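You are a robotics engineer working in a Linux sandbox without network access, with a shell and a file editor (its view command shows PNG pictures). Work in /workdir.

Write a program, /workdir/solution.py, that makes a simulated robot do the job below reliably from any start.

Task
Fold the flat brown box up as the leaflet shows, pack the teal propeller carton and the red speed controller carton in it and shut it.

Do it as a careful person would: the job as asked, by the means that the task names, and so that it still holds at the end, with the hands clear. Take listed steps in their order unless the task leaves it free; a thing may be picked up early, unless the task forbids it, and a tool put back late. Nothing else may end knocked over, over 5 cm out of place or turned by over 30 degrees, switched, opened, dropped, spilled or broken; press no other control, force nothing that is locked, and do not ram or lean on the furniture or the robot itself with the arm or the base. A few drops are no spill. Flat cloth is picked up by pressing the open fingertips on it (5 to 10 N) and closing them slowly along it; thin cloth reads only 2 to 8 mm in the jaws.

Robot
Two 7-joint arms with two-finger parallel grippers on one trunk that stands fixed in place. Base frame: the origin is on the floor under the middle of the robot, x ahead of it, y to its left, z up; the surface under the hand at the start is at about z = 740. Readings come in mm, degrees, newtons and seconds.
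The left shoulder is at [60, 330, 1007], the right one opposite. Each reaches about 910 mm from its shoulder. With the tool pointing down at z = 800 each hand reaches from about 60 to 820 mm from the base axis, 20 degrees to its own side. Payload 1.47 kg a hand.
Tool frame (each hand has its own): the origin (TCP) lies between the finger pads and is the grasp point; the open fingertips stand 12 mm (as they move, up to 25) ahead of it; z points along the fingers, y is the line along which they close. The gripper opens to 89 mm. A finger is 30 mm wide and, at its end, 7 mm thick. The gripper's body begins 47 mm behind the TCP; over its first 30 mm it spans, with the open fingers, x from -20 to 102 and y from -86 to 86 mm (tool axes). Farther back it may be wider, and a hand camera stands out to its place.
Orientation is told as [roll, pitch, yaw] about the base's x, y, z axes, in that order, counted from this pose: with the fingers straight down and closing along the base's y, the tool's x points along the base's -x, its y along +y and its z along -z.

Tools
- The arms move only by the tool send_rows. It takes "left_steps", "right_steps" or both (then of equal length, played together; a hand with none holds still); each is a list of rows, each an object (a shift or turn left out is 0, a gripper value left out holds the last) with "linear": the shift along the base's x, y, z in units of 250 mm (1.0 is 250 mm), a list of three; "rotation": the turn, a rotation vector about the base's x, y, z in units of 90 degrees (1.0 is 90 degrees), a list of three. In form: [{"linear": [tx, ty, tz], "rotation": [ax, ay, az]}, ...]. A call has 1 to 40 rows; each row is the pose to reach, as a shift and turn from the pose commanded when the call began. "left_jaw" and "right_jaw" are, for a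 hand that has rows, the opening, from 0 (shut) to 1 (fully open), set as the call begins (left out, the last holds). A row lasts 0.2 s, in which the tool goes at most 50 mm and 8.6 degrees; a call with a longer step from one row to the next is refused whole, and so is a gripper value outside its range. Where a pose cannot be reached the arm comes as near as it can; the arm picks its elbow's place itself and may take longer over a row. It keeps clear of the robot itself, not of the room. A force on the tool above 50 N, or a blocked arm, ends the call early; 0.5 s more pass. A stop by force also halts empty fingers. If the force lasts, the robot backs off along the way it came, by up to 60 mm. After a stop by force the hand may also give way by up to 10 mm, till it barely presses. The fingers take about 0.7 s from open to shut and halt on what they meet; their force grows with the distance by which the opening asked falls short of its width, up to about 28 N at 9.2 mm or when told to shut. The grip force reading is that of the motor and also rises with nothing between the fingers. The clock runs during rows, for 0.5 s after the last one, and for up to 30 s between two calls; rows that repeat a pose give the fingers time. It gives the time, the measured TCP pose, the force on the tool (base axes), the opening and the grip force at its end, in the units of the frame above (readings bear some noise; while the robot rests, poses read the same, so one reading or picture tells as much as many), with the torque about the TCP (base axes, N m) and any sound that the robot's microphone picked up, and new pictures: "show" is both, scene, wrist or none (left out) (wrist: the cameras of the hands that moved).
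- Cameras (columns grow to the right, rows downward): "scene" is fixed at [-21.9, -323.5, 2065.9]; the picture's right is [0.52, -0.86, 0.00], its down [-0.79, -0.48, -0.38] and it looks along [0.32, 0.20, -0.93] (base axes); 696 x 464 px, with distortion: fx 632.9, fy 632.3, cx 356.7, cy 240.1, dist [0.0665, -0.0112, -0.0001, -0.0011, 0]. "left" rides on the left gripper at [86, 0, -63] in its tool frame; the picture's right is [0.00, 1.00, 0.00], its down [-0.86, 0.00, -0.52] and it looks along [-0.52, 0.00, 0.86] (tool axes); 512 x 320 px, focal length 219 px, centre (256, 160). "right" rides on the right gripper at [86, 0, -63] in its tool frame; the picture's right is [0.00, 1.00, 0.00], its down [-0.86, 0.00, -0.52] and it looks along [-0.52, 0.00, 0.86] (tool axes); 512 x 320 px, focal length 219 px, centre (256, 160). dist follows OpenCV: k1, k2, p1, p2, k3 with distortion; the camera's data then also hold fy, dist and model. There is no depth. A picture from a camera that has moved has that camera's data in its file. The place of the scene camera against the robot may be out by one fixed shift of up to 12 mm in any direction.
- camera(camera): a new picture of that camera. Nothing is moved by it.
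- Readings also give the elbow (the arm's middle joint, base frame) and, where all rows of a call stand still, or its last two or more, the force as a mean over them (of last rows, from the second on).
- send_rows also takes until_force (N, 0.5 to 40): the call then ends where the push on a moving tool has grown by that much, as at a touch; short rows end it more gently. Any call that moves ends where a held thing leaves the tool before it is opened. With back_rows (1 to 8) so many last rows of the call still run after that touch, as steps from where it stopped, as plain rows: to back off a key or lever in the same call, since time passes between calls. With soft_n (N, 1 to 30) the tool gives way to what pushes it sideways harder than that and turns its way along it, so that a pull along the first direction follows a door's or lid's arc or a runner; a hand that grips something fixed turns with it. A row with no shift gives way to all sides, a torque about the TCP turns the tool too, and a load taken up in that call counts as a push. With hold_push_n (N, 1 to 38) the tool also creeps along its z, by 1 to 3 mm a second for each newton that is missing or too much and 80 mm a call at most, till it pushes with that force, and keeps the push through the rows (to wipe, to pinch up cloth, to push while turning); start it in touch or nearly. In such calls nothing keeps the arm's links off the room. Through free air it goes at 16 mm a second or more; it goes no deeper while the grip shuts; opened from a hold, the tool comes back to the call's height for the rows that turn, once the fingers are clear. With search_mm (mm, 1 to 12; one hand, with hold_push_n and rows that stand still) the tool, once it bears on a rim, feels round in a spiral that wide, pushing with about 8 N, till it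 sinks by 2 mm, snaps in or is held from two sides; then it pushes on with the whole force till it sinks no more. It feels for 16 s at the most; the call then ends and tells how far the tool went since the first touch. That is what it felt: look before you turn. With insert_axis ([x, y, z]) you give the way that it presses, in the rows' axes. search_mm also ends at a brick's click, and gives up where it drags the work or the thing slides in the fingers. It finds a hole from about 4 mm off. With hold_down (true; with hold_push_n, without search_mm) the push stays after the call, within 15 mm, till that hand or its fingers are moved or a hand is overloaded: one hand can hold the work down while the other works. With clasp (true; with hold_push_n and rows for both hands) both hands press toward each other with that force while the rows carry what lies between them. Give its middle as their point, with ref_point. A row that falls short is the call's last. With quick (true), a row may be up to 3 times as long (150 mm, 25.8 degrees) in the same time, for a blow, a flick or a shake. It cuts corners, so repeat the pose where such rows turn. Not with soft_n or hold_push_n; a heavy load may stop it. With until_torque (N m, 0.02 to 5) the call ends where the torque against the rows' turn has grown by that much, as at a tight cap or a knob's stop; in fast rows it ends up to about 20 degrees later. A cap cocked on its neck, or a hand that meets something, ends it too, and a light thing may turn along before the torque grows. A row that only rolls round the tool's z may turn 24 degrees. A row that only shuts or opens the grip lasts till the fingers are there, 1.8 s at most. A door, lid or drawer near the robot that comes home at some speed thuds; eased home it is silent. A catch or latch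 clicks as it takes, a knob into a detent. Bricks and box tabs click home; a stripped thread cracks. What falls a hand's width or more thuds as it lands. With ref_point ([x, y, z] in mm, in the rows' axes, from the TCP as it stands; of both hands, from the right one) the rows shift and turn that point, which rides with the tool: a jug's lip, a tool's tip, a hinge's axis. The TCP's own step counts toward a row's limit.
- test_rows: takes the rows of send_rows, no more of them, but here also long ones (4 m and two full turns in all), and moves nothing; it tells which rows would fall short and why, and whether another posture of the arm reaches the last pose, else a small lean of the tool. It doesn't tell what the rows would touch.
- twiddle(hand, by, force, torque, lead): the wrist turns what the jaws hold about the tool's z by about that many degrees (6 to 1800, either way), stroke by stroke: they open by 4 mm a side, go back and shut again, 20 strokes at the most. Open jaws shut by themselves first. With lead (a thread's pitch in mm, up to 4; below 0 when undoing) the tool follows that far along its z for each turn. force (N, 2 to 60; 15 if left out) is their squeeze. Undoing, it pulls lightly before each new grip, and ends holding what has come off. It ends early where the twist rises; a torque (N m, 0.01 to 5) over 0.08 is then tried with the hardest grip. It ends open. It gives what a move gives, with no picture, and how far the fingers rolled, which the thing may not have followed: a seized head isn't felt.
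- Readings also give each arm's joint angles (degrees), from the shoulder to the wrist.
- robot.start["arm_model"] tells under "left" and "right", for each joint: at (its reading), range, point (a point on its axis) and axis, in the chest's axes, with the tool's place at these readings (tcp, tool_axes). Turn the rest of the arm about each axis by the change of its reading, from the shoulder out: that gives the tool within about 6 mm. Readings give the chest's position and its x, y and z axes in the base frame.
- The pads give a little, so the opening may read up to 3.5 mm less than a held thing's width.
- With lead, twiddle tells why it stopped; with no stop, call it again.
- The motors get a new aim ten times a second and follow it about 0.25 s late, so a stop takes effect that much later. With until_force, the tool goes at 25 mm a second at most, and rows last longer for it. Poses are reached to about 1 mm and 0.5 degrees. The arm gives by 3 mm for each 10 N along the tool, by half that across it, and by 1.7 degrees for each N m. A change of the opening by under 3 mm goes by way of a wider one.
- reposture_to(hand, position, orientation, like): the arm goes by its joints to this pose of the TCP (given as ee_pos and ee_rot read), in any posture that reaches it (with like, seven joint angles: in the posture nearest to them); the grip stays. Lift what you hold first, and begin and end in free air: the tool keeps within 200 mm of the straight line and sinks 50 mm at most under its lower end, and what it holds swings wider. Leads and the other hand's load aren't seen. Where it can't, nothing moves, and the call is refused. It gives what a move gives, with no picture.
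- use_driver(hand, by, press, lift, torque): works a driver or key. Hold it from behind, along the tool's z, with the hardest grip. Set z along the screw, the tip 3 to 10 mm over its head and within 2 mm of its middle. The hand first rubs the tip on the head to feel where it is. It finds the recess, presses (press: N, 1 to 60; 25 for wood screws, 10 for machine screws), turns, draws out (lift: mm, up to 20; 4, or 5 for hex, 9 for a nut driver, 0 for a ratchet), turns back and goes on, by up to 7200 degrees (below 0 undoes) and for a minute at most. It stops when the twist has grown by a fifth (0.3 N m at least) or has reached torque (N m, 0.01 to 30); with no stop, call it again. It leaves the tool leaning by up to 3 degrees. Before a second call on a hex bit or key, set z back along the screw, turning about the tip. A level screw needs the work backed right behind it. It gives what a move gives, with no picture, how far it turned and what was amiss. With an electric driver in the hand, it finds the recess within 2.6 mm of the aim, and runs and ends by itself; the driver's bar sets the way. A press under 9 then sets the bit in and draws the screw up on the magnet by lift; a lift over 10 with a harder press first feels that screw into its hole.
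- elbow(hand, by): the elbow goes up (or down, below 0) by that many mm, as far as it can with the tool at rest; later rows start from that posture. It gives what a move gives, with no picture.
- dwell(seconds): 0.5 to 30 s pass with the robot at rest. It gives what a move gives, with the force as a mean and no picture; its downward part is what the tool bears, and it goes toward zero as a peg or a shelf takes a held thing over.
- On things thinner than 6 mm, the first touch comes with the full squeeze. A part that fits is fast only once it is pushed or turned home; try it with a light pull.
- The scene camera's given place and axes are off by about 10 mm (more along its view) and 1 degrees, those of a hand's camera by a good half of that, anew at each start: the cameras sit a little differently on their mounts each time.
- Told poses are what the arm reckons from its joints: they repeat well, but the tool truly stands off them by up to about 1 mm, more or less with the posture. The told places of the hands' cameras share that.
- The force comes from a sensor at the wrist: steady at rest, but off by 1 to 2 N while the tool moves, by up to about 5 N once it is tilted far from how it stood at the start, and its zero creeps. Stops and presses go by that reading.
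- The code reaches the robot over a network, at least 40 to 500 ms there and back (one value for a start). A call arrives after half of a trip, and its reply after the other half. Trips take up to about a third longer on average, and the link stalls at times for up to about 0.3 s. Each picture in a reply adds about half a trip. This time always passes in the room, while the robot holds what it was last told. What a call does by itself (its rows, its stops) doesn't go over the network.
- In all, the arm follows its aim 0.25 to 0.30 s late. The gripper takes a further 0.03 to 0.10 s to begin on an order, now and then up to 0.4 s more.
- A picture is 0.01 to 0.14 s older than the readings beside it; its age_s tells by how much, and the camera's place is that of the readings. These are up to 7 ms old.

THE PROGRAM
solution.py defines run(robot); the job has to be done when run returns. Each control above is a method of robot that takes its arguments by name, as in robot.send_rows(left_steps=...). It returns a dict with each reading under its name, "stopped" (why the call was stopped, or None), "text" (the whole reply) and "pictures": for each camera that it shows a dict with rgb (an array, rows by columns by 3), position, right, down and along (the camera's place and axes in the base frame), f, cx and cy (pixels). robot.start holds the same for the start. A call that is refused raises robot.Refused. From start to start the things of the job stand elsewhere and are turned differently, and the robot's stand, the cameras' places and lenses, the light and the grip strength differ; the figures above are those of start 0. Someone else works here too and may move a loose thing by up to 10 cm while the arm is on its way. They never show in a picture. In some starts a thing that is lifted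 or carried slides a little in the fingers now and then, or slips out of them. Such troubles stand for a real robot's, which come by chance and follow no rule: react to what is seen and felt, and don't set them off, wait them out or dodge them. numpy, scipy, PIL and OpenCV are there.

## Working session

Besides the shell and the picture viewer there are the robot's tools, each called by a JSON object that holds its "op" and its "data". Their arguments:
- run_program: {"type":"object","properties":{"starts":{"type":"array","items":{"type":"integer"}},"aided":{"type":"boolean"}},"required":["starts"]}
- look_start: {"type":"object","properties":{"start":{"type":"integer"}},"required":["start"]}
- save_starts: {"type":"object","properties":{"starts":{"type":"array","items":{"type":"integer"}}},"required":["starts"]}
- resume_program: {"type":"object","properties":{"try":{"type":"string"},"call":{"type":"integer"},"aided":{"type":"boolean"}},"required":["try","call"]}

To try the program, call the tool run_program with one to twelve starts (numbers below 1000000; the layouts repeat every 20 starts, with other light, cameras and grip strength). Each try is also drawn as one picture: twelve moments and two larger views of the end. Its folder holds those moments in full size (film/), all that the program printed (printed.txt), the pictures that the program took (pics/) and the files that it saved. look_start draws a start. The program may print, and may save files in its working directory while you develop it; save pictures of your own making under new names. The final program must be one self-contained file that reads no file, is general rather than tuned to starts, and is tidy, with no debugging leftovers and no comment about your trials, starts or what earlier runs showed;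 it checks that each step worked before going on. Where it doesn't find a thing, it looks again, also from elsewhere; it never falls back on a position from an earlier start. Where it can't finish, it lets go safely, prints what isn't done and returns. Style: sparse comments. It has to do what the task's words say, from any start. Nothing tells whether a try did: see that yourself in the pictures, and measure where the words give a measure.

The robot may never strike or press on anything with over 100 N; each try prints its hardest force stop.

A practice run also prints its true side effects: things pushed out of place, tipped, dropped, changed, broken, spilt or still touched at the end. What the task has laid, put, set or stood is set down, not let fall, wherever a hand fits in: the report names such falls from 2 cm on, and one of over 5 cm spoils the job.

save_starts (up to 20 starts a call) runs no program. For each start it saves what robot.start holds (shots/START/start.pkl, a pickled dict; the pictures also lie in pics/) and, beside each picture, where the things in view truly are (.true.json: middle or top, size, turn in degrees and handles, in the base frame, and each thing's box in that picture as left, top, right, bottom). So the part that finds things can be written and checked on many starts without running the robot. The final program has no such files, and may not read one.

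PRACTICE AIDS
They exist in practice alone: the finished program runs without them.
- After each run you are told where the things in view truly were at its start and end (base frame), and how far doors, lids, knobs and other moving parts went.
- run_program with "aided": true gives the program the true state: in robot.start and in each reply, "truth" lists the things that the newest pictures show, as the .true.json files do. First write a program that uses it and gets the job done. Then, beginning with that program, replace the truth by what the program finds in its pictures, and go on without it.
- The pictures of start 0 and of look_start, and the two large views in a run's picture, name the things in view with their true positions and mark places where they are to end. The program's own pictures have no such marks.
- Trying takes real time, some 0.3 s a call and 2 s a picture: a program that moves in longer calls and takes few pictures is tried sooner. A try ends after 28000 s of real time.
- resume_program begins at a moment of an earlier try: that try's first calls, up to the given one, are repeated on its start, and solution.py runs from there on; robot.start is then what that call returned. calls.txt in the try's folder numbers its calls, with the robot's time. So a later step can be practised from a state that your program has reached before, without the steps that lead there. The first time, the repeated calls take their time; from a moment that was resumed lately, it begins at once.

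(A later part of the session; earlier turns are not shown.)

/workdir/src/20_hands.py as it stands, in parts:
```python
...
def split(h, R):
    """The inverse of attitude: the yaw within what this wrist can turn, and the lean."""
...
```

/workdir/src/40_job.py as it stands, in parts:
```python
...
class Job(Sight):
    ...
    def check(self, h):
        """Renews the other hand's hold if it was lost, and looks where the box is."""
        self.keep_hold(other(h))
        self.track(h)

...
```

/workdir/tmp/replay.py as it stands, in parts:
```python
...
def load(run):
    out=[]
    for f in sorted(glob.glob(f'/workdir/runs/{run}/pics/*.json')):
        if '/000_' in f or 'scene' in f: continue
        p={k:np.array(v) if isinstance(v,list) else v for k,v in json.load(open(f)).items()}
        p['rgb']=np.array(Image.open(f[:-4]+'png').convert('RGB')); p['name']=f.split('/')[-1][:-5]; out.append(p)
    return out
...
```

{"op": "run_program", "data": {"starts": [210,211,212,213,214,215,216,217,218,219,229]}}

```text
start 210: the program ran to its end; ended at 814 s after 510 calls; force stops 0; side effects: none; picture: runs/092_start210/film.png
truly, at the start (base frame, mm): flat brown box middle [530.0, 288.0, 742.0], turned -13.0 degrees; teal propeller carton middle [407.0, -48.0, 750.0], turned -139.0 degrees; flat brown box inside top [530.0, 290.0, 743.0], turned -13.0 degrees; red speed controller carton middle [522.0, -82.0, 750.0], turned 107.0 degrees; flat brown box left back ear middle [445.0, 411.0, 741.0], turned to 0.0 degrees (shut 90.0, open 0.0); flat brown box back wall middle [553.0, 387.0, 742.0], turned to 0.1 degrees (shut 90.0, open 0.0); flat brown box left lid wing middle [477.0, 506.0, 742.0], turned to -0.0 degrees (shut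 90.0, open 0.0); flat brown box lid middle [574.0, 481.0, 742.0], turned to 0.2 degrees (shut 90.0, open 0.0); flat brown box left side middle [422.0, 313.0, 742.0], turned to 0.0 degrees (shut 90.0, open 0.0); flat brown box right back ear middle [661.0, 362.0, 741.0], turned to 0.0 degrees (shut 90.0, open 0.0); flat brown box lid flap middle [595.0, 570.0, 742.0], turned to 0.0 degrees (shut 90.0, open 0.0); flat brown box right lid wing middle [673.0, 461.0, 742.0], turned to -0.0 degrees (shut 90.0, open 0.0); flat brown box right side middle [638.0, 263.0, 742.0], turned to 0.0 degrees (shut 90.0, open 0.0); flat brown box left front ear middle [399.0, 213.0, 742.0], turned to -0.0 degrees (shut 90.0, open 0.0); flat brown box front wall middle [507.0, 190.0, 742.0], turned to -0.0 degrees (shut 90.0, open 0.0); flat brown box wall top middle [501.0, 162.0, 742.0], turned to 0.0 degrees (shut 90.0, open 0.0)
truly, at the end (base frame, mm): flat brown box middle [487.0, 94.0, 741.0], turned -1.0 degrees; flat brown box back wall middle [488.0, 171.0, 766.0], turned to 87.4 degrees (shut 90.0, open 0.0); flat brown box left back ear middle [429.0, 168.0, 766.0], turned to 89.4 degrees (shut 90.0, open 0.0); flat brown box lid middle [487.0, 101.0, 791.0], turned to 92.1 degrees (shut 90.0, open 0.0); flat brown box left lid wing middle [405.0, 99.0, 772.0], turned to 89.4 degrees (shut 90.0, open 0.0); flat brown box left side middle [400.0, 95.0, 766.0], turned to 89.2 degrees (shut 90.0, open 0.0); flat brown box right side middle [574.0, 92.0, 766.0], turned to 89.2 degrees (shut 90.0, open 0.0); flat brown box wall top middle [486.0, 20.0, 791.0], turned to 79.9 degrees (shut 90.0, open 0.0); flat brown box lid flap middle [486.0, 28.0, 772.0], turned to 87.5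 degrees (shut 90.0, open 0.0); flat brown box inner wall middle [486.0, 24.0, 768.0], turned to 99.1 degrees (shut 90.0, open 0.0); flat brown box front wall middle [486.0, 17.0, 766.0], turned to 89.5 degrees (shut 90.0, open 0.0); box leaflet middle [844.0, 206.0, 873.0], turned -74.0 degrees
truly, parts that move: flat brown box left back ear turns from 90 (shut) to 0 (open) degrees: 0 at the start, -53 to 172.1 on the way, 89.4 at the end; flat brown box back wall turns from 90 (shut) to 0 (open) degrees: 0.1 at the start, -0 to 90.6 on the way, 87.4 at the end; flat brown box left lid wing turns from 90 (shut) to 0 (open) degrees: -0 at the start, -0 to 171.1 on the way, 89.4 at the end; flat brown box lid turns from 90 (shut) to 0 (open) degrees: 0.2 at the start, -1.2 to 92.1 on the way, 92.1 at the end; flat brown box left side turns from 90 (shut) to 0 (open) degrees: 0 at the start, 0 to 154.2 on the way, 89.2 at the end; flat brown box right back ear turns from 90 (shut) to 0 (open) degrees: 0 at the start, -36.9 to 172.1 on the way, 89.4 at the end; flat brown box lid flap turns from 90 (shut) to 0 (open) degrees: 0 at the start, -1.1 to 133.7 on the way, 87.5 at the end; flat brown box right lid wing turns from 90 (shut) to 0 (open) degrees: -0 at the start, -0 to 172 on the way, 92.4 at the end
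The box is folded, packed and shut.

start 211: the program ran to its end; ended at 907 s after 556 calls; force stops 1, the hardest at 50 N; side effects: none; picture: runs/092_start211/film.png
truly, at the start (base frame, mm): flat brown box middle [393.0, 163.0, 741.0], turned -169.0 degrees; teal propeller carton middle [435.0, -232.0, 750.0], turned 38.0 degrees; flat brown box inside top [394.0, 162.0, 743.0], turned -169.0 degrees; red speed controller carton middle [320.0, -158.0, 750.0], turned -29.0 degrees; flat brown box left side middle [503.0, 184.0, 741.0], turned to 0.0 degrees (shut 90.0, open 0.0); flat brown box left front ear middle [484.0, 284.0, 741.0], turned to -0.0 degrees (shut 90.0, open 0.0); flat brown box front wall middle [375.0, 263.0, 741.0], turned to -0.0 degrees (shut 90.0, open 0.0); box leaflet middle [721.0, 188.0, 873.0], turned -88.0 degrees; flat brown box wall top middle [370.0, 290.0, 741.0], turned to -0.0 degrees (shut 90.0, open 0.0); flat brown box left back ear middle [521.0, 85.0, 741.0], turned to 0.0 degrees (shut 90.0, open 0.0); flat brown box inner wall middle [365.0, 317.0, 741.0], turned to 0.0 degrees (shut 90.0, open 0.0); flat brown box back wall middle [412.0, 64.0, 741.0], turned to -0.0 degrees (shut 90.0, open 0.0); flat brown box right side middle [284.0, 143.0, 741.0], turned to 0.0 degrees (shut 90.0, open 0.0); flat brown box right front ear middle [265.0, 244.0, 741.0], turned to -0.0 degrees (shut 90.0, open 0.0); flat brown box lid flap middle [446.0, -121.0, 741.0], turned to 0.0 degrees (shut 90.0, open 0.0); flat brown box left lid wing middle [529.0, -15.0, 741.0], turned to 0.0 degrees (shut 90.0, open 0.0)
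truly, at the end (base frame, mm): flat brown box middle [408.0, 237.0, 741.0], turned -180.0 degrees; flat brown box inside top [408.0, 235.0, 743.0], turned -180.0 degrees; flat brown box back wall middle [409.0, 159.0, 766.0], turned to 87.4 degrees (shut 90.0, open 0.0); flat brown box right back ear middle [349.0, 164.0, 766.0], turned to 90.1 degrees (shut 90.0, open 0.0); flat brown box left back ear middle [468.0, 164.0, 766.0], turned to 90.2 degrees (shut 90.0, open 0.0); flat brown box wall top middle [408.0, 311.0, 791.0], turned to 77.5 degrees (shut 90.0, open 0.0); flat brown box lid middle [408.0, 230.0, 791.0], turned to 91.9 degrees (shut 90.0, open 0.0); flat brown box front wall middle [408.0, 314.0, 766.0], turned to 89.6 degrees (shut 90.0, open 0.0); flat brown box left front ear middle [465.0, 311.0, 766.0], turned to 89.6 degrees (shut 90.0, open 0.0); flat brown box lid flap middle [408.0, 302.0, 772.0], turned to 87.7 degrees (shut 90.0, open 0.0); flat brown box inner wall middle [408.0, 307.0, 768.0], turned to 101.5 degrees (shut 90.0, open 0.0); flat brown box right lid wing middle [327.0, 233.0, 773.0], turned to 93.0 degrees (shut 90.0, open 0.0); flat brown box left lid wing middle [489.0, 234.0, 773.0], turned to 92.6 degrees (shut 90.0, open 0.0); flat brown box right front ear middle [350.0, 310.0, 766.0], turned to 89.6 degrees (shut 90.0, open 0.0); flat brown box right side middle [321.0, 237.0, 766.0], turned to 89.1 degrees (shut 90.0, open 0.0); flat brown box left side middle [495.0, 238.0, 766.0], turned to 89.1 degrees (shut 90.0, open 0.0)
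truly, parts that move: flat brown box left side turns from 90 (shut) to 0 (open) degrees: 0 at the start, 0 to 160.3 on the way, 89.1 at the end; flat brown box left front ear turns from 90 (shut) to 0 (open) degrees: -0 at the start, -75.8 to 172 on the way, 89.6 at the end; flat brown box front wall turns from 90 (shut) to 0 (open) degrees: -0 at the start, -0.2 to 91.9 on the way, 89.6 at the end; flat brown box wall top turns from 90 (shut) to 0 (open) degrees: -0 at the start, -0 to 80.4 on the way, 77.5 at the end; flat brown box left back ear turns from 90 (shut) to 0 (open) degrees: 0 at the start, -75.8 to 172.1 on the way, 90.2 at the end; flat brown box inner wall turns from 90 (shut) to 0 (open) degrees: 0 at the start, 0 to 122.9 on the way, 101.5 at the end; flat brown box back wall turns from 90 (shut) to 0 (open) degrees: -0 at the start, -0 to 90.6 on the way, 87.4 at the end; flat brown box right side turns from 90 (shut) to 0 (open) degrees: 0 at the start, -0.1 to 160.4 on the way, 89.1 at the end
The box is folded, packed and shut.

start 212: the program ran to its end; ended at 858 s after 551 calls; force stops 0; side effects: none; picture: runs/092_start212/film.png
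truly, at the start (base frame, mm): flat brown box middle [377.0, 202.0, 741.0], turned -167.0 degrees; teal propeller carton middle [399.0, -203.0, 750.0], turned -85.0 degrees; flat brown box inside top [377.0, 200.0, 743.0], turned -167.0 degrees; red speed controller carton middle [548.0, -177.0, 750.0], turned 171.0 degrees; flat brown box front wall middle [354.0, 301.0, 741.0], turned to -0.0 degrees (shut 90.0, open 0.0); flat brown box wall top middle [348.0, 328.0, 741.0], turned to -0.0 degrees (shut 90.0, open 0.0); flat brown box lid flap middle [440.0, -80.0, 741.0], turned to 0.0 degrees (shut 90.0, open 0.0); flat brown box left side middle [485.0, 226.0, 741.0], turned to 0.0 degrees (shut 90.0, open 0.0); flat brown box left front ear middle [463.0, 326.0, 741.0], turned to -0.0 degrees (shut 90.0, open 0.0); flat brown box inner wall middle [342.0, 355.0, 741.0], turned to 0.0 degrees (shut 90.0, open 0.0); flat brown box right side middle [268.0, 178.0, 741.0], turned to 0.0 degrees (shut 90.0, open 0.0); flat brown box right front ear middle [246.0, 278.0, 741.0], turned to -0.0 degrees (shut 90.0, open 0.0); flat brown box back wall middle [399.0, 103.0, 741.0], turned to -0.0 degrees (shut 90.0, open 0.0); flat brown box lid middle [420.0, 9.0, 741.0], turned to 0.0 degrees (shut 90.0, open 0.0); flat brown box left back ear middle [507.0, 128.0, 741.0], turned to 0.0 degrees (shut 90.0, open 0.0); flat brown box right lid wing middle [322.0, -16.0, 741.0], turned to 0.0 degrees (shut 90.0, open 0.0)
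truly, at the end (base frame, mm): flat brown box middle [409.0, 214.0, 741.0], turned -180.0 degrees; flat brown box inside top [409.0, 213.0, 743.0], turned -180.0 degrees; flat brown box back wall middle [409.0, 137.0, 766.0], turned to 87.4 degrees (shut 90.0, open 0.0); flat brown box right back ear middle [350.0, 141.0, 766.0], turned to 90.0 degrees (shut 90.0, open 0.0); flat brown box left back ear middle [468.0, 142.0, 766.0], turned to 90.0 degrees (shut 90.0, open 0.0); flat brown box lid middle [409.0, 207.0, 791.0], turned to 92.0 degrees (shut 90.0, open 0.0); flat brown box wall top middle [408.0, 288.0, 791.0], turned to 79.2 degrees (shut 90.0, open 0.0); flat brown box right lid wing middle [328.0, 210.0, 772.0], turned to 93.3 degrees (shut 90.0, open 0.0); flat brown box left lid wing middle [490.0, 211.0, 772.0], turned to 92.5 degrees (shut 90.0, open 0.0); flat brown box front wall middle [408.0, 291.0, 766.0], turned to 89.5 degrees (shut 90.0, open 0.0); flat brown box left front ear middle [466.0, 288.0, 766.0], turned to 89.6 degrees (shut 90.0, open 0.0); flat brown box lid flap middle [408.0, 280.0, 772.0], turned to 87.6 degrees (shut 90.0, open 0.0); flat brown box inner wall middle [408.0, 284.0, 768.0], turned to 99.8 degrees (shut 90.0, open 0.0); flat brown box right side middle [322.0, 214.0, 766.0], turned to 89.2 degrees (shut 90.0, open 0.0); flat brown box left side middle [495.0, 215.0, 766.0], turned to 89.2 degrees (shut 90.0, open 0.0); flat brown box right front ear middle [351.0, 287.0, 766.0], turned to 89.6 degrees (shut 90.0, open 0.0)
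truly, parts that move: flat brown box front wall turns from 90 (shut) to 0 (open) degrees: -0 at the start, -0.2 to 91.1 on the way, 89.5 at the end; flat brown box wall top turns from 90 (shut) to 0 (open) degrees: -0 at the start, -0.1 to 81.2 on the way, 79.2 at the end; flat brown box lid flap turns from 90 (shut) to 0 (open) degrees: 0 at the start, -0.4 to 134.4 on the way, 87.6 at the end; flat brown box left side turns from 90 (shut) to 0 (open) degrees: 0 at the start, 0 to 160.1 on the way, 89.2 at the end; flat brown box left front ear turns from 90 (shut) to 0 (open) degrees: -0 at the start, -74.9 to 172.1 on the way, 89.6 at the end; flat brown box inner wall turns from 90 (shut) to 0 (open) degrees: 0 at the start, 0 to 124.4 on the way, 99.8 at the end; flat brown box right side turns from 90 (shut) to 0 (open) degrees: 0 at the start, 0 to 160.2 on the way, 89.2 at the end; flat brown box right front ear turns from 90 (shut) to 0 (open) degrees: -0 at the start, -75.4 to 172.1 on the way, 89.6 at the end
The box is folded, packed and shut.

start 213: the program ran to its end; ended at 880 s after 544 calls; force stops 0; side effects: none; picture: runs/092_start213/film.png
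truly, at the start (base frame, mm): flat brown box middle [502.0, 211.0, 741.0], turned 170.0 degrees; teal propeller carton middle [611.0, -291.0, 750.0], turned -89.0 degrees; flat brown box inside top [502.0, 209.0, 743.0], turned 170.0 degrees; red speed controller carton middle [605.0, -165.0, 750.0], turned 109.0 degrees; flat brown box lid flap middle [452.0, -74.0, 741.0], turned to 0.0 degrees (shut 90.0, open 0.0); flat brown box right side middle [392.0, 230.0, 741.0], turned to 0.0 degrees (shut 90.0, open 0.0); flat brown box right back ear middle [375.0, 130.0, 741.0], turned to 0.0 degrees (shut 90.0, open 0.0); flat brown box back wall middle [484.0, 111.0, 741.0], turned to -0.0 degrees (shut 90.0, open 0.0); flat brown box right front ear middle [410.0, 331.0, 741.0], turned to -0.0 degrees (shut 90.0, open 0.0); flat brown box lid middle [468.0, 16.0, 741.0], turned to 0.0 degrees (shut 90.0, open 0.0); flat brown box front wall middle [519.0, 310.0, 741.0], turned to -0.0 degrees (shut 90.0, open 0.0); flat brown box right lid wing middle [368.0, 30.0, 741.0], turned to 0.0 degrees (shut 90.0, open 0.0); flat brown box left lid wing middle [567.0, -4.0, 741.0], turned to 0.0 degrees (shut 90.0, open 0.0); flat brown box wall top middle [524.0, 338.0, 741.0], turned to -0.0 degrees (shut 90.0, open 0.0); flat brown box left side middle [611.0, 191.0, 741.0], turned to 0.0 degrees (shut 90.0, open 0.0); flat brown box inner wall middle [529.0, 365.0, 741.0], turned to 0.0 degrees (shut 90.0, open 0.0)
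truly, at the end (base frame, mm): flat brown box middle [492.0, 172.0, 741.0], turned -180.0 degrees; flat brown box inside top [492.0, 170.0, 743.0], turned -180.0 degrees; flat brown box back wall middle [492.0, 94.0, 766.0], turned to 87.4 degrees (shut 90.0, open 0.0); flat brown box left back ear middle [551.0, 99.0, 766.0], turned to 89.4 degrees (shut 90.0, open 0.0); flat brown box right back ear middle [433.0, 98.0, 766.0], turned to 89.5 degrees (shut 90.0, open 0.0); flat brown box lid middle [492.0, 165.0, 791.0], turned to 92.0 degrees (shut 90.0, open 0.0); flat brown box left lid wing middle [573.0, 168.0, 773.0], turned to 92.2 degrees (shut 90.0, open 0.0); flat brown box right lid wing middle [410.0, 168.0, 773.0], turned to 89.2 degrees (shut 90.0, open 0.0); flat brown box left side middle [579.0, 172.0, 766.0], turned to 89.1 degrees (shut 90.0, open 0.0); flat brown box right side middle [405.0, 172.0, 766.0], turned to 89.1 degrees (shut 90.0, open 0.0); flat brown box wall top middle [492.0, 245.0, 791.0], turned to 78.4 degrees (shut 90.0, open 0.0); flat brown box right front ear middle [434.0, 245.0, 766.0], turned to 89.6 degrees (shut 90.0, open 0.0); flat brown box front wall middle [492.0, 249.0, 766.0], turned to 89.5 degrees (shut 90.0, open 0.0); flat brown box inner wall middle [492.0, 242.0, 768.0], turned to 100.6 degrees (shut 90.0, open 0.0); flat brown box lid flap middle [492.0, 237.0, 772.0], turned to 87.6 degrees (shut 90.0, open 0.0); flat brown box left front ear middle [549.0, 245.0, 766.0], turned to 89.6 degrees (shut 90.0, open 0.0)
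truly, parts that move: flat brown box lid flap turns from 90 (shut) to 0 (open) degrees: 0 at the start, -0.6 to 132.3 on the way, 87.6 at the end; flat brown box right side turns from 90 (shut) to 0 (open) degrees: 0 at the start, 0 to 160.5 on the way, 89.1 at the end; flat brown box right back ear turns from 90 (shut) to 0 (open) degrees: 0 at the start, -76.4 to 172.1 on the way, 89.5 at the end; flat brown box back wall turns from 90 (shut) to 0 (open) degrees: -0 at the start, -0 to 90.6 on the way, 87.4 at the end; flat brown box right front ear turns from 90 (shut) to 0 (open) degrees: -0 at the start, -76.4 to 172 on the way, 89.6 at the end; flat brown box lid turns from 90 (shut) to 0 (open) degrees: 0 at the start, -1 to 92 on the way, 92 at the end; flat brown box front wall turns from 90 (shut) to 0 (open) degrees: -0 at the start, -0.2 to 91.1 on the way, 89.5 at the end; flat brown box right lid wing turns from 90 (shut) to 0 (open) degrees: 0 at the start, 0 to 169.8 on the way, 89.2 at the end
The box is folded, packed and shut.

start 214: the program ran to its end; ended at 852 s after 545 calls; force stops 1, the hardest at 50 N; side effects: none; picture: runs/092_start214/film.png
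truly, at the start (base frame, mm): flat brown box middle [394.0, 178.0, 741.0], turned 24.0 degrees; teal propeller carton middle [321.0, -86.0, 750.0], turned -62.0 degrees; flat brown box inside top [393.0, 180.0, 743.0], turned 24.0 degrees; red speed controller carton middle [534.0, -105.0, 750.0], turned -101.0 degrees; flat brown box back wall middle [352.0, 270.0, 741.0], turned to -0.0 degrees (shut 90.0, open 0.0); flat brown box left front ear middle [335.0, 39.0, 741.0], turned to -0.0 degrees (shut 90.0, open 0.0); flat brown box inner wall middle [459.0, 35.0, 741.0], turned to -0.0 degrees (shut 90.0, open 0.0); flat brown box right back ear middle [454.0, 315.0, 741.0], turned to 0.0 degrees (shut 90.0, open 0.0); flat brown box wall top middle [447.0, 60.0, 741.0], turned to -0.0 degrees (shut 90.0, open 0.0); flat brown box lid middle [313.0, 358.0, 741.0], turned to -0.0 degrees (shut 90.0, open 0.0); flat brown box front wall middle [436.0, 86.0, 741.0], turned to -0.0 degrees (shut 90.0, open 0.0); flat brown box right side middle [495.0, 224.0, 741.0], turned to -0.0 degrees (shut 90.0, open 0.0); flat brown box left back ear middle [251.0, 224.0, 741.0], turned to 0.0 degrees (shut 90.0, open 0.0); flat brown box right lid wing middle [403.0, 402.0, 741.0], turned to 0.0 degrees (shut 90.0, open 0.0); flat brown box left side middle [293.0, 132.0, 741.0], turned to 0.0 degrees (shut 90.0, open 0.0); flat brown box left lid wing middle [220.0, 319.0, 741.0], turned to 0.0 degrees (shut 90.0, open 0.0)
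truly, at the end (base frame, mm): flat brown box middle [409.0, 95.0, 741.0], turned -1.0 degrees; flat brown box back wall middle [411.0, 173.0, 766.0], turned to 87.4 degrees (shut 90.0, open 0.0); flat brown box lid middle [409.0, 103.0, 791.0], turned to 92.1 degrees (shut 90.0, open 0.0); flat brown box left lid wing middle [328.0, 101.0, 772.0], turned to 92.8 degrees (shut 90.0, open 0.0); flat brown box right lid wing middle [491.0, 98.0, 772.0], turned to 92.1 degrees (shut 90.0, open 0.0); flat brown box left side middle [322.0, 97.0, 766.0], turned to 89.2 degrees (shut 90.0, open 0.0); flat brown box right side middle [496.0, 94.0, 766.0], turned to 89.2 degrees (shut 90.0, open 0.0); flat brown box wall top middle [408.0, 22.0, 791.0], turned to 79.5 degrees (shut 90.0, open 0.0); flat brown box lid flap middle [408.0, 30.0, 772.0], turned to 87.5 degrees (shut 90.0, open 0.0); flat brown box inner wall middle [408.0, 26.0, 768.0], turned to 99.6 degrees (shut 90.0, open 0.0); flat brown box front wall middle [408.0, 19.0, 766.0], turned to 89.5 degrees (shut 90.0, open 0.0); box leaflet middle [686.0, 23.0, 873.0], turned -93.0 degrees; landing pad middle [666.0, 620.0, 741.0], its own corners [[508.0, 787.0, 741.0], [505.0, 460.0, 741.0], [835.0, 462.0, 741.0], [725.0, 643.0, 741.0]], 88% lying open
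truly, parts that move: flat brown box back wall turns from 90 (shut) to 0 (open) degrees: -0 at the start, -0 to 90.6 on the way, 87.4 at the end; flat brown box left front ear turns from 90 (shut) to 0 (open) degrees: -0 at the start, -76.6 to 172 on the way, 89.6 at the end; flat brown box inner wall turns from 90 (shut) to 0 (open) degrees: -0 at the start, -0 to 124.9 on the way, 99.6 at the end; flat brown box right back ear turns from 90 (shut) to 0 (open) degrees: 0 at the start, -74.4 to 172.1 on the way, 89.4 at the end; flat brown box wall top turns from 90 (shut) to 0 (open) degrees: -0 at the start, -0 to 81 on the way, 79.5 at the end; flat brown box lid turns from 90 (shut) to 0 (open) degrees: -0 at the start, -1.1 to 92.1 on the way, 92.1 at the end; flat brown box front wall turns from 90 (shut) to 0 (open) degrees: -0 at the start, -0.2 to 91.3 on the way, 89.5 at the end; flat brown box right side turns from 90 (shut) to 0 (open) degrees: -0 at the start, -0 to 160 on the way, 89.2 at the end
The box is folded, packed and shut.

start 215: the program ran to its end; ended at 833 s after 519 calls; force stops 0; side effects: none; picture: runs/092_start215/film.png
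truly, at the start (base frame, mm): flat brown box middle [523.0, 57.0, 741.0], turned 23.0 degrees; teal propeller carton middle [356.0, -222.0, 750.0], turned -46.0 degrees; flat brown box inside top [522.0, 59.0, 743.0], turned 23.0 degrees; red speed controller carton middle [522.0, -285.0, 750.0], turned 29.0 degrees; flat brown box back wall middle [483.0, 150.0, 741.0], turned to -0.0 degrees (shut 90.0, open 0.0); flat brown box left back ear middle [381.0, 106.0, 741.0], turned to 0.0 degrees (shut 90.0, open 0.0); flat brown box lid middle [445.0, 238.0, 741.0], turned to 0.0 degrees (shut 90.0, open 0.0); flat brown box left lid wing middle [351.0, 201.0, 741.0], turned to 0.0 degrees (shut 90.0, open 0.0); flat brown box left side middle [421.0, 13.0, 741.0], turned to 0.0 degrees (shut 90.0, open 0.0); flat brown box right back ear middle [585.0, 194.0, 741.0], turned to 0.0 degrees (shut 90.0, open 0.0); flat brown box right lid wing middle [536.0, 281.0, 741.0], turned to 0.0 degrees (shut 90.0, open 0.0); flat brown box left front ear middle [462.0, -81.0, 741.0], turned to -0.0 degrees (shut 90.0, open 0.0); flat brown box right side middle [625.0, 101.0, 741.0], turned to 0.0 degrees (shut 90.0, open 0.0); flat brown box lid flap middle [408.0, 322.0, 741.0], turned to 0.0 degrees (shut 90.0, open 0.0); flat brown box front wall middle [563.0, -36.0, 741.0], turned to -0.0 degrees (shut 90.0, open 0.0); flat brown box inner wall middle [585.0, -86.0, 741.0], turned to 0.0 degrees (shut 90.0, open 0.0)
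truly, at the end (base frame, mm): flat brown box middle [443.0, 46.0, 741.0], turned -1.0 degrees; flat brown box back wall middle [445.0, 124.0, 766.0], turned to 87.4 degrees (shut 90.0, open 0.0); flat brown box lid middle [444.0, 53.0, 791.0], turned to 92.0 degrees (shut 90.0, open 0.0); flat brown box left lid wing middle [362.0, 52.0, 773.0], turned to 92.4 degrees (shut 90.0, open 0.0); flat brown box left side middle [357.0, 48.0, 766.0], turned to 89.2 degrees (shut 90.0, open 0.0); flat brown box right side middle [530.0, 44.0, 766.0], turned to 89.2 degrees (shut 90.0, open 0.0); flat brown box wall top middle [442.0, -28.0, 791.0], turned to 79.2 degrees (shut 90.0, open 0.0); flat brown box front wall middle [442.0, -31.0, 766.0], turned to 89.5 degrees (shut 90.0, open 0.0); flat brown box inner wall middle [442.0, -24.0, 768.0], turned to 99.8 degrees (shut 90.0, open 0.0); flat brown box lid flap middle [442.0, -19.0, 772.0], turned to 87.6 degrees (shut 90.0, open 0.0); box leaflet middle [819.0, 64.0, 873.0], turned -96.0 degrees
truly, parts that move: flat brown box back wall turns from 90 (shut) to 0 (open) degrees: -0 at the start, -0 to 90.6 on the way, 87.4 at the end; flat brown box left back ear turns from 90 (shut) to 0 (open) degrees: 0 at the start, -43.4 to 172 on the way, 89.4 at the end; flat brown box lid turns from 90 (shut) to 0 (open) degrees: 0 at the start, -0.8 to 92 on the way, 92 at the end; flat brown box left lid wing turns from 90 (shut) to 0 (open) degrees: 0 at the start, 0 to 171.1 on the way, 92.4 at the end; flat brown box left side turns from 90 (shut) to 0 (open) degrees: 0 at the start, 0 to 151.4 on the way, 89.2 at the end; flat brown box right back ear turns from 90 (shut) to 0 (open) degrees: 0 at the start, -74.8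 to 172 on the way, 89.4 at the end; flat brown box right lid wing turns from 90 (shut) to 0 (open) degrees: 0 at the start, 0 to 171 on the way, 91.5 at the end; flat brown box left front ear turns from 90 (shut) to 0 (open) degrees: -0 at the start, -43.5 to 172 on the way, 89.6 at the end
The box is folded, packed and shut.

start 216: the program ran to its end; ended at 850 s after 510 calls; force stops 0; side effects: none; picture: runs/092_start216/film.png
truly, at the start (base frame, mm): flat brown box middle [517.0, 286.0, 741.0], turned 177.0 degrees; teal propeller carton middle [502.0, -101.0, 750.0], turned -83.0 degrees; flat brown box inside top [517.0, 284.0, 743.0], turned 177.0 degrees; red speed controller carton middle [603.0, -194.0, 750.0], turned 69.0 degrees; flat brown box right side middle [406.0, 292.0, 741.0], turned to 0.0 degrees (shut 90.0, open 0.0); flat brown box lid flap middle [503.0, -2.0, 741.0], turned to 0.0 degrees (shut 90.0, open 0.0); flat brown box right back ear middle [401.0, 191.0, 741.0], turned to 0.0 degrees (shut 90.0, open 0.0); flat brown box back wall middle [512.0, 185.0, 741.0], turned to -0.0 degrees (shut 90.0, open 0.0); flat brown box right front ear middle [412.0, 394.0, 741.0], turned to -0.0 degrees (shut 90.0, open 0.0); flat brown box front wall middle [522.0, 387.0, 741.0], turned to -0.0 degrees (shut 90.0, open 0.0); flat brown box wall top middle [524.0, 415.0, 741.0], turned to -0.0 degrees (shut 90.0, open 0.0); flat brown box left side middle [628.0, 280.0, 741.0], turned to 0.0 degrees (shut 90.0, open 0.0); flat brown box inner wall middle [525.0, 442.0, 741.0], turned to 0.0 degrees (shut 90.0, open 0.0); flat brown box left back ear middle [623.0, 180.0, 741.0], turned to 0.0 degrees (shut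 90.0, open 0.0); flat brown box right lid wing middle [407.0, 91.0, 741.0], turned to 0.0 degrees (shut 90.0, open 0.0); flat brown box lid middle [507.0, 89.0, 741.0], turned to 0.0 degrees (shut 90.0, open 0.0)
truly, at the end (base frame, mm): flat brown box middle [487.0, 180.0, 741.0], turned -180.0 degrees; flat brown box inside top [487.0, 178.0, 743.0], turned -180.0 degrees; flat brown box back wall middle [487.0, 102.0, 766.0], turned to 87.4 degrees (shut 90.0, open 0.0); flat brown box right back ear middle [428.0, 106.0, 766.0], turned to 89.4 degrees (shut 90.0, open 0.0); flat brown box left back ear middle [547.0, 106.0, 766.0], turned to 89.5 degrees (shut 90.0, open 0.0); flat brown box lid middle [487.0, 172.0, 791.0], turned to 92.0 degrees (shut 90.0, open 0.0); flat brown box right lid wing middle [406.0, 175.0, 773.0], turned to 93.5 degrees (shut 90.0, open 0.0); flat brown box left lid wing middle [568.0, 176.0, 773.0], turned to 92.8 degrees (shut 90.0, open 0.0); flat brown box right side middle [400.0, 179.0, 766.0], turned to 89.1 degrees (shut 90.0, open 0.0); flat brown box left side middle [574.0, 180.0, 766.0], turned to 89.1 degrees (shut 90.0, open 0.0); flat brown box wall top middle [487.0, 253.0, 791.0], turned to 78.8 degrees (shut 90.0, open 0.0); flat brown box right front ear middle [429.0, 253.0, 766.0], turned to 89.6 degrees (shut 90.0, open 0.0); flat brown box front wall middle [487.0, 256.0, 766.0], turned to 89.5 degrees (shut 90.0, open 0.0); flat brown box inner wall middle [487.0, 249.0, 768.0], turned to 100.2 degrees (shut 90.0, open 0.0); flat brown box lid flap middle [487.0, 245.0, 772.0], turned to 87.6 degrees (shut 90.0, open 0.0); flat brown box left front ear middle [544.0, 253.0, 766.0], turned to 89.6 degrees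 (shut 90.0, open 0.0)
truly, parts that move: flat brown box right side turns from 90 (shut) to 0 (open) degrees: 0 at the start, 0 to 160.5 on the way, 89.1 at the end; flat brown box lid flap turns from 90 (shut) to 0 (open) degrees: 0 at the start, -1.1 to 132.1 on the way, 87.6 at the end; flat brown box right back ear turns from 90 (shut) to 0 (open) degrees: 0 at the start, -76.4 to 172 on the way, 89.4 at the end; flat brown box back wall turns from 90 (shut) to 0 (open) degrees: -0 at the start, -0 to 90.6 on the way, 87.4 at the end; flat brown box right front ear turns from 90 (shut) to 0 (open) degrees: -0 at the start, -76.5 to 172 on the way, 89.6 at the end; flat brown box front wall turns from 90 (shut) to 0 (open) degrees: -0 at the start, -0.2 to 91.2 on the way, 89.5 at the end; flat brown box wall top turns from 90 (shut) to 0 (open) degrees: -0 at the start, -0 to 80.7 on the way, 78.8 at the end; flat brown box left side turns from 90 (shut) to 0 (open) degrees: 0 at the start, 0 to 159.8 on the way, 89.1 at the end
The box is folded, packed and shut.

start 217: the program ran to its end; ended at 814 s after 486 calls; force stops 0; side effects: none; picture: runs/092_start217/film.png
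truly, at the start (base frame, mm): flat brown box middle [429.0, 166.0, 741.0], turned -21.0 degrees; teal propeller carton middle [385.0, -173.0, 750.0], turned 111.0 degrees; flat brown box inside top [430.0, 168.0, 743.0], turned -21.0 degrees; red speed controller carton middle [611.0, -178.0, 750.0], turned -9.0 degrees; flat brown box back wall middle [465.0, 261.0, 741.0], turned to -0.0 degrees (shut 90.0, open 0.0); flat brown box left side middle [325.0, 206.0, 741.0], turned to 0.0 degrees (shut 90.0, open 0.0); flat brown box left back ear middle [362.0, 300.0, 741.0], turned to 0.0 degrees (shut 90.0, open 0.0); flat brown box front wall middle [393.0, 72.0, 741.0], turned to -0.0 degrees (shut 90.0, open 0.0); flat brown box right side middle [533.0, 127.0, 741.0], turned to 0.0 degrees (shut 90.0, open 0.0); flat brown box inner wall middle [373.0, 20.0, 741.0], turned to 0.0 degrees (shut 90.0, open 0.0); flat brown box right front ear middle [496.0, 31.0, 741.0], turned to -0.0 degrees (shut 90.0, open 0.0); flat brown box right back ear middle [569.0, 221.0, 741.0], turned to 0.0 degrees (shut 90.0, open 0.0); flat brown box left front ear middle [289.0, 110.0, 741.0], turned to -0.0 degrees (shut 90.0, open 0.0); flat brown box wall top middle [383.0, 46.0, 741.0], turned to -0.0 degrees (shut 90.0, open 0.0); flat brown box lid middle [500.0, 351.0, 741.0], turned to 0.0 degrees (shut 90.0, open 0.0); flat brown box left lid wing middle [407.0, 390.0, 741.0], turned to 0.0 degrees (shut 90.0, open 0.0)
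truly, at the end (base frame, mm): flat brown box middle [442.0, 95.0, 741.0], turned -2.0 degrees; flat brown box back wall middle [445.0, 172.0, 766.0], turned to 87.4 degrees (shut 90.0, open 0.0); flat brown box lid middle [442.0, 102.0, 791.0], turned to 92.0 degrees (shut 90.0, open 0.0); flat brown box left side middle [355.0, 98.0, 766.0], turned to 89.2 degrees (shut 90.0, open 0.0); flat brown box right side middle [529.0, 91.0, 766.0], turned to 89.2 degrees (shut 90.0, open 0.0); flat brown box wall top middle [439.0, 21.0, 791.0], turned to 78.7 degrees (shut 90.0, open 0.0); flat brown box lid flap middle [440.0, 29.0, 772.0], turned to 87.6 degrees (shut 90.0, open 0.0); flat brown box inner wall middle [439.0, 25.0, 768.0], turned to 100.3 degrees (shut 90.0, open 0.0); flat brown box front wall middle [439.0, 18.0, 766.0], turned to 89.5 degrees (shut 90.0, open 0.0); box leaflet middle [783.0, 109.0, 873.0], turned -89.0 degrees
truly, parts that move: flat brown box back wall turns from 90 (shut) to 0 (open) degrees: -0 at the start, -0 to 90.6 on the way, 87.4 at the end; flat brown box left side turns from 90 (shut) to 0 (open) degrees: 0 at the start, -0.1 to 160.5 on the way, 89.2 at the end; flat brown box left back ear turns from 90 (shut) to 0 (open) degrees: 0 at the start, -76.3 to 172 on the way, 89.5 at the end; flat brown box front wall turns from 90 (shut) to 0 (open) degrees: -0 at the start, -0.1 to 91.2 on the way, 89.5 at the end; flat brown box right side turns from 90 (shut) to 0 (open) degrees: 0 at the start, 0 to 160.1 on the way, 89.2 at the end; flat brown box inner wall turns from 90 (shut) to 0 (open) degrees: 0 at the start, 0 to 124.4 on the way, 100.3 at the end; flat brown box right front ear turns from 90 (shut) to 0 (open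) degrees: -0 at the start, -74.9 to 172 on the way, 89.6 at the end; flat brown box right back ear turns from 90 (shut) to 0 (open) degrees: 0 at the start, -74.9 to 172 on the way, 89.5 at the end
The box is folded, packed and shut.

start 218: the program ran to its end; ended at 776 s after 490 calls; force stops 0; side effects: none; picture: runs/092_start218/film.png
truly, at the start (base frame, mm): flat brown box middle [496.0, 218.0, 741.0], turned -176.0 degrees; teal propeller carton middle [549.0, -312.0, 750.0], turned 115.0 degrees; flat brown box inside top [496.0, 217.0, 743.0], turned -176.0 degrees; red speed controller carton middle [614.0, -200.0, 750.0], turned -22.0 degrees; flat brown box right side middle [385.0, 210.0, 741.0], turned to 0.0 degrees (shut 90.0, open 0.0); flat brown box right back ear middle [393.0, 110.0, 741.0], turned to 0.0 degrees (shut 90.0, open 0.0); flat brown box right front ear middle [377.0, 312.0, 741.0], turned to -0.0 degrees (shut 90.0, open 0.0); flat brown box back wall middle [503.0, 118.0, 741.0], turned to -0.0 degrees (shut 90.0, open 0.0); flat brown box front wall middle [488.0, 319.0, 741.0], turned to -0.0 degrees (shut 90.0, open 0.0); flat brown box wall top middle [486.0, 347.0, 741.0], turned to -0.0 degrees (shut 90.0, open 0.0); flat brown box inner wall middle [484.0, 375.0, 741.0], turned to 0.0 degrees (shut 90.0, open 0.0); flat brown box left side middle [606.0, 227.0, 741.0], turned to 0.0 degrees (shut 90.0, open 0.0); flat brown box right lid wing middle [410.0, 11.0, 741.0], turned to 0.0 degrees (shut 90.0, open 0.0); flat brown box lid middle [511.0, 22.0, 741.0], turned to 0.0 degrees (shut 90.0, open 0.0); flat brown box left back ear middle [614.0, 127.0, 741.0], turned to 0.0 degrees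 (shut 90.0, open 0.0); flat brown box lid flap middle [518.0, -69.0, 741.0], turned to 0.0 degrees (shut 90.0, open 0.0)
truly, at the end (base frame, mm): flat brown box middle [495.0, 168.0, 741.0], turned -179.0 degrees; flat brown box inside top [495.0, 166.0, 743.0], turned -179.0 degrees; flat brown box back wall middle [495.0, 90.0, 766.0], turned to 87.4 degrees (shut 90.0, open 0.0); flat brown box right back ear middle [436.0, 94.0, 766.0], turned to 89.4 degrees (shut 90.0, open 0.0); flat brown box left back ear middle [555.0, 95.0, 766.0], turned to 89.5 degrees (shut 90.0, open 0.0); flat brown box lid middle [495.0, 161.0, 791.0], turned to 92.0 degrees (shut 90.0, open 0.0); flat brown box right lid wing middle [414.0, 163.0, 772.0], turned to 92.9 degrees (shut 90.0, open 0.0); flat brown box left lid wing middle [576.0, 165.0, 773.0], turned to 92.4 degrees (shut 90.0, open 0.0); flat brown box right side middle [408.0, 167.0, 766.0], turned to 89.2 degrees (shut 90.0, open 0.0); flat brown box left side middle [582.0, 169.0, 766.0], turned to 89.2 degrees (shut 90.0, open 0.0); flat brown box wall top middle [494.0, 241.0, 791.0], turned to 78.9 degrees (shut 90.0, open 0.0); flat brown box right front ear middle [436.0, 241.0, 766.0], turned to 89.6 degrees (shut 90.0, open 0.0); flat brown box front wall middle [494.0, 245.0, 766.0], turned to 89.5 degrees (shut 90.0, open 0.0); flat brown box inner wall middle [494.0, 238.0, 768.0], turned to 100.1 degrees (shut 90.0, open 0.0); flat brown box lid flap middle [494.0, 233.0, 772.0], turned to 87.5 degrees (shut 90.0, open 0.0); flat brown box left front ear middle [551.0, 242.0, 766.0], turned to 89.6 degrees (shut 90.0, open 0.0)
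truly, parts that move: flat brown box right side turns from 90 (shut) to 0 (open) degrees: 0 at the start, 0 to 160.6 on the way, 89.2 at the end; flat brown box right back ear turns from 90 (shut) to 0 (open) degrees: 0 at the start, -76.8 to 172 on the way, 89.4 at the end; flat brown box right front ear turns from 90 (shut) to 0 (open) degrees: -0 at the start, -76.8 to 172 on the way, 89.6 at the end; flat brown box back wall turns from 90 (shut) to 0 (open) degrees: -0 at the start, -0 to 90.6 on the way, 87.4 at the end; flat brown box front wall turns from 90 (shut) to 0 (open) degrees: -0 at the start, -0.2 to 91.9 on the way, 89.5 at the end; flat brown box wall top turns from 90 (shut) to 0 (open) degrees: -0 at the start, -0 to 81.1 on the way, 78.9 at the end; flat brown box inner wall turns from 90 (shut) to 0 (open) degrees: 0 at the start, 0 to 123.6 on the way, 100.1 at the end; flat brown box left side turns from 90 (shut) to 0 (open) degrees: 0 at the start, 0 to 159.3 on the way, 89.2 at the end
The box is folded, packed and shut.

start 219: the program ran to its end; ended at 931 s after 518 calls; force stops 0; side effects: none; picture: runs/092_start219/film.png
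truly, at the start (base frame, mm): flat brown box middle [484.0, 307.0, 741.0], turned 167.0 degrees; teal propeller carton middle [492.0, -142.0, 750.0], turned 159.0 degrees; flat brown box inside top [483.0, 305.0, 743.0], turned 167.0 degrees; red speed controller carton middle [667.0, -182.0, 750.0], turned 97.0 degrees; flat brown box right back ear middle [353.0, 233.0, 741.0], turned to 0.0 degrees (shut 90.0, open 0.0); flat brown box lid flap middle [420.0, 25.0, 741.0], turned to 0.0 degrees (shut 90.0, open 0.0); flat brown box back wall middle [461.0, 208.0, 741.0], turned to -0.0 degrees (shut 90.0, open 0.0); flat brown box right side middle [375.0, 331.0, 741.0], turned to 0.0 degrees (shut 90.0, open 0.0); flat brown box right lid wing middle [341.0, 133.0, 741.0], turned to 0.0 degrees (shut 90.0, open 0.0); flat brown box lid middle [440.0, 114.0, 741.0], turned to 0.0 degrees (shut 90.0, open 0.0); flat brown box right front ear middle [398.0, 431.0, 741.0], turned to -0.0 degrees (shut 90.0, open 0.0); flat brown box left back ear middle [570.0, 184.0, 741.0], turned to 0.0 degrees (shut 90.0, open 0.0); flat brown box left lid wing middle [538.0, 89.0, 741.0], turned to 0.0 degrees (shut 90.0, open 0.0); flat brown box front wall middle [506.0, 406.0, 741.0], turned to -0.0 degrees (shut 90.0, open 0.0); flat brown box left side middle [592.0, 282.0, 741.0], turned to 0.0 degrees (shut 90.0, open 0.0); flat brown box wall top middle [512.0, 433.0, 741.0], turned to -0.0 degrees (shut 90.0, open 0.0)
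truly, at the end (base frame, mm): flat brown box middle [486.0, 180.0, 741.0], turned -179.0 degrees; flat brown box inside top [486.0, 178.0, 743.0], turned -179.0 degrees; flat brown box back wall middle [487.0, 102.0, 766.0], turned to 87.4 degrees (shut 90.0, open 0.0); flat brown box right back ear middle [428.0, 106.0, 766.0], turned to 89.4 degrees (shut 90.0, open 0.0); flat brown box left back ear middle [547.0, 107.0, 766.0], turned to 89.4 degrees (shut 90.0, open 0.0); flat brown box lid middle [486.0, 173.0, 791.0], turned to 92.0 degrees (shut 90.0, open 0.0); flat brown box right lid wing middle [406.0, 175.0, 773.0], turned to 94.3 degrees (shut 90.0, open 0.0); flat brown box left lid wing middle [567.0, 177.0, 773.0], turned to 93.5 degrees (shut 90.0, open 0.0); flat brown box right side middle [400.0, 179.0, 766.0], turned to 89.1 degrees (shut 90.0, open 0.0); flat brown box left side middle [573.0, 181.0, 766.0], turned to 89.1 degrees (shut 90.0, open 0.0); flat brown box wall top middle [485.0, 254.0, 791.0], turned to 77.8 degrees (shut 90.0, open 0.0); flat brown box right front ear middle [428.0, 253.0, 766.0], turned to 89.6 degrees (shut 90.0, open 0.0); flat brown box front wall middle [485.0, 257.0, 766.0], turned to 89.6 degrees (shut 90.0, open 0.0); flat brown box inner wall middle [485.0, 250.0, 768.0], turned to 101.2 degrees (shut 90.0, open 0.0); flat brown box lid flap middle [486.0, 245.0, 772.0], turned to 87.6 degrees (shut 90.0, open 0.0); flat brown box left front ear middle [543.0, 254.0, 766.0], turned to 89.6 degrees (shut 90.0, open 0.0)
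truly, parts that move: flat brown box right back ear turns from 90 (shut) to 0 (open) degrees: 0 at the start, -75.8 to 172.1 on the way, 89.4 at the end; flat brown box lid flap turns from 90 (shut) to 0 (open) degrees: 0 at the start, -0.8 to 134.5 on the way, 87.6 at the end; flat brown box back wall turns from 90 (shut) to 0 (open) degrees: -0 at the start, -0 to 90.6 on the way, 87.4 at the end; flat brown box right side turns from 90 (shut) to 0 (open) degrees: 0 at the start, 0 to 160.3 on the way, 89.1 at the end; flat brown box right lid wing turns from 90 (shut) to 0 (open) degrees: 0 at the start, 0 to 172 on the way, 94.3 at the end; flat brown box lid turns from 90 (shut) to 0 (open) degrees: 0 at the start, -0.8 to 92 on the way, 92 at the end; flat brown box right front ear turns from 90 (shut) to 0 (open) degrees: -0 at the start, -75.8 to 172.1 on the way, 89.6 at the end; flat brown box left back ear turns from 90 (shut) to 0 (open) degrees: 0 at the start, -76 to 172.1 on the way, 89.4 at the end
The box is folded, packed and shut.

start 229: the program ran to its end; ended at 1016 s after 559 calls; force stops 0; side effects: none; picture: runs/092_start229/film.png
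truly, at the start (base frame, mm): flat brown box middle [470.0, 155.0, 741.0], turned -150.0 degrees; teal propeller carton middle [441.0, -232.0, 750.0], turned -133.0 degrees; flat brown box inside top [471.0, 154.0, 743.0], turned -150.0 degrees; red speed controller carton middle [688.0, -273.0, 750.0], turned 168.0 degrees; flat brown box right lid wing middle [482.0, -69.0, 741.0], turned to 0.0 degrees (shut 90.0, open 0.0); flat brown box front wall middle [419.0, 243.0, 741.0], turned to -0.0 degrees (shut 90.0, open 0.0); flat brown box wall top middle [405.0, 267.0, 741.0], turned to -0.0 degrees (shut 90.0, open 0.0); flat brown box right side middle [373.0, 100.0, 741.0], turned to 0.0 degrees (shut 90.0, open 0.0); flat brown box right front ear middle [322.0, 189.0, 741.0], turned to -0.0 degrees (shut 90.0, open 0.0); flat brown box inner wall middle [392.0, 291.0, 741.0], turned to 0.0 degrees (shut 90.0, open 0.0); flat brown box right back ear middle [424.0, 13.0, 741.0], turned to 0.0 degrees (shut 90.0, open 0.0); flat brown box left side middle [566.0, 211.0, 741.0], turned to 0.0 degrees (shut 90.0, open 0.0); flat brown box back wall middle [520.0, 67.0, 741.0], turned to -0.0 degrees (shut 90.0, open 0.0); flat brown box lid flap middle [614.0, -95.0, 741.0], turned to 0.0 degrees (shut 90.0, open 0.0); flat brown box left front ear middle [515.0, 299.0, 741.0], turned to -0.0 degrees (shut 90.0, open 0.0); flat brown box lid middle [568.0, -16.0, 741.0], turned to 0.0 degrees (shut 90.0, open 0.0)
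truly, at the end (base frame, mm): flat brown box middle [496.0, 175.0, 741.0], turned 180.0 degrees; flat brown box inside top [496.0, 173.0, 743.0], turned 180.0 degrees; flat brown box back wall middle [496.0, 97.0, 766.0], turned to 87.4 degrees (shut 90.0, open 0.0); flat brown box right back ear middle [436.0, 101.0, 766.0], turned to 89.7 degrees (shut 90.0, open 0.0); flat brown box left back ear middle [555.0, 101.0, 766.0], turned to 89.5 degrees (shut 90.0, open 0.0); flat brown box lid middle [496.0, 167.0, 791.0], turned to 92.0 degrees (shut 90.0, open 0.0); flat brown box right lid wing middle [414.0, 171.0, 773.0], turned to 90.1 degrees (shut 90.0, open 0.0); flat brown box left lid wing middle [577.0, 171.0, 773.0], turned to 93.5 degrees (shut 90.0, open 0.0); flat brown box right side middle [409.0, 175.0, 766.0], turned to 89.1 degrees (shut 90.0, open 0.0); flat brown box left side middle [583.0, 174.0, 766.0], turned to 89.1 degrees (shut 90.0, open 0.0); flat brown box wall top middle [496.0, 248.0, 791.0], turned to 77.8 degrees (shut 90.0, open 0.0); flat brown box right front ear middle [439.0, 248.0, 766.0], turned to 89.6 degrees (shut 90.0, open 0.0); flat brown box front wall middle [496.0, 251.0, 766.0], turned to 89.6 degrees (shut 90.0, open 0.0); flat brown box inner wall middle [496.0, 244.0, 768.0], turned to 101.2 degrees (shut 90.0, open 0.0); flat brown box lid flap middle [496.0, 240.0, 772.0], turned to 87.6 degrees (shut 90.0, open 0.0); flat brown box left front ear middle [554.0, 248.0, 766.0], turned to 89.6 degrees (shut 90.0, open 0.0)
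truly, parts that move: flat brown box right lid wing turns from 90 (shut) to 0 (open) degrees: 0 at the start, 0 to 170.1 on the way, 90.1 at the end; flat brown box front wall turns from 90 (shut) to 0 (open) degrees: -0 at the start, -0.2 to 91.1 on the way, 89.6 at the end; flat brown box wall top turns from 90 (shut) to 0 (open) degrees: -0 at the start, -0 to 80.3 on the way, 77.8 at the end; flat brown box right side turns from 90 (shut) to 0 (open) degrees: 0 at the start, -0.1 to 160.4 on the way, 89.1 at the end; flat brown box right front ear turns from 90 (shut) to 0 (open) degrees: -0 at the start, -76 to 172 on the way, 89.6 at the end; flat brown box inner wall turns from 90 (shut) to 0 (open) degrees: 0 at the start, 0 to 125.6 on the way, 101.2 at the end; flat brown box right back ear turns from 90 (shut) to 0 (open) degrees: 0 at the start, -76 to 172.1 on the way, 89.7 at the end; flat brown box left side turns from 90 (shut) to 0 (open) degrees: 0 at the start, 0 to 160 on the way, 89.1 at the end
The box is folded, packed and shut.
```

```bash
cd /workdir && ls runs/092_start210/pics | tail -16 | tr '\n' ' '; ls runs/092_start210/film; cat > tmp/check.py <<'E'
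import sys,glob,cv2,numpy as np,json,os
run=sys.argv[1]; tiles=[]
for d in sorted(glob.glob(f'/workdir/runs/{run}_start*')):
    best=None
    for f in sorted(glob.glob(d+'/pics/*_right.png'),key=lambda f:int(os.path.basename(f).split('_')[0])):
        j=json.load(open(f[:-4]+'.json')); 
        if j['right'][1]<-0.95 and j['position'][1]>-60: best=f
    a=cv2.imread(best); e=cv2.imread(sorted(glob.glob(d+'/film/*'))[-1])
    a=cv2.resize(a[20:260,106:406],(250,200)); e=cv2.resize(e,(300,200))
    t=np.hstack([a,e]); cv2.putText(t,d.split('start')[-1],(4,18),0,0.6,(0,255,255),2); tiles.append(t)
while len(tiles)%3: tiles.append(np.zeros_like(tiles[0]))
cv2.imwrite('/workdir/tmp/check.png',np.vstack([np.hstack(tiles[i:i+3]) for i in range(0,len(tiles),3)]))
E
python3 tmp/check.py 092
```

```text
498_right.json 498_right.png 501_right.json 501_right.png 504_right.json 504_right.png 509_right.json 509_right.png 522_right.json 522_right.png 526_left.json 526_left.png 540_left.json 540_left.png 565_left.json 565_left.png 00_0s.png
01_37s.png
02_70s.png
03_108s.png
04_152s.png
05_213s.png
06_265s.png
07_366s.png
08_504s.png
09_624s.png
10_729s.png
11_814s.png
```

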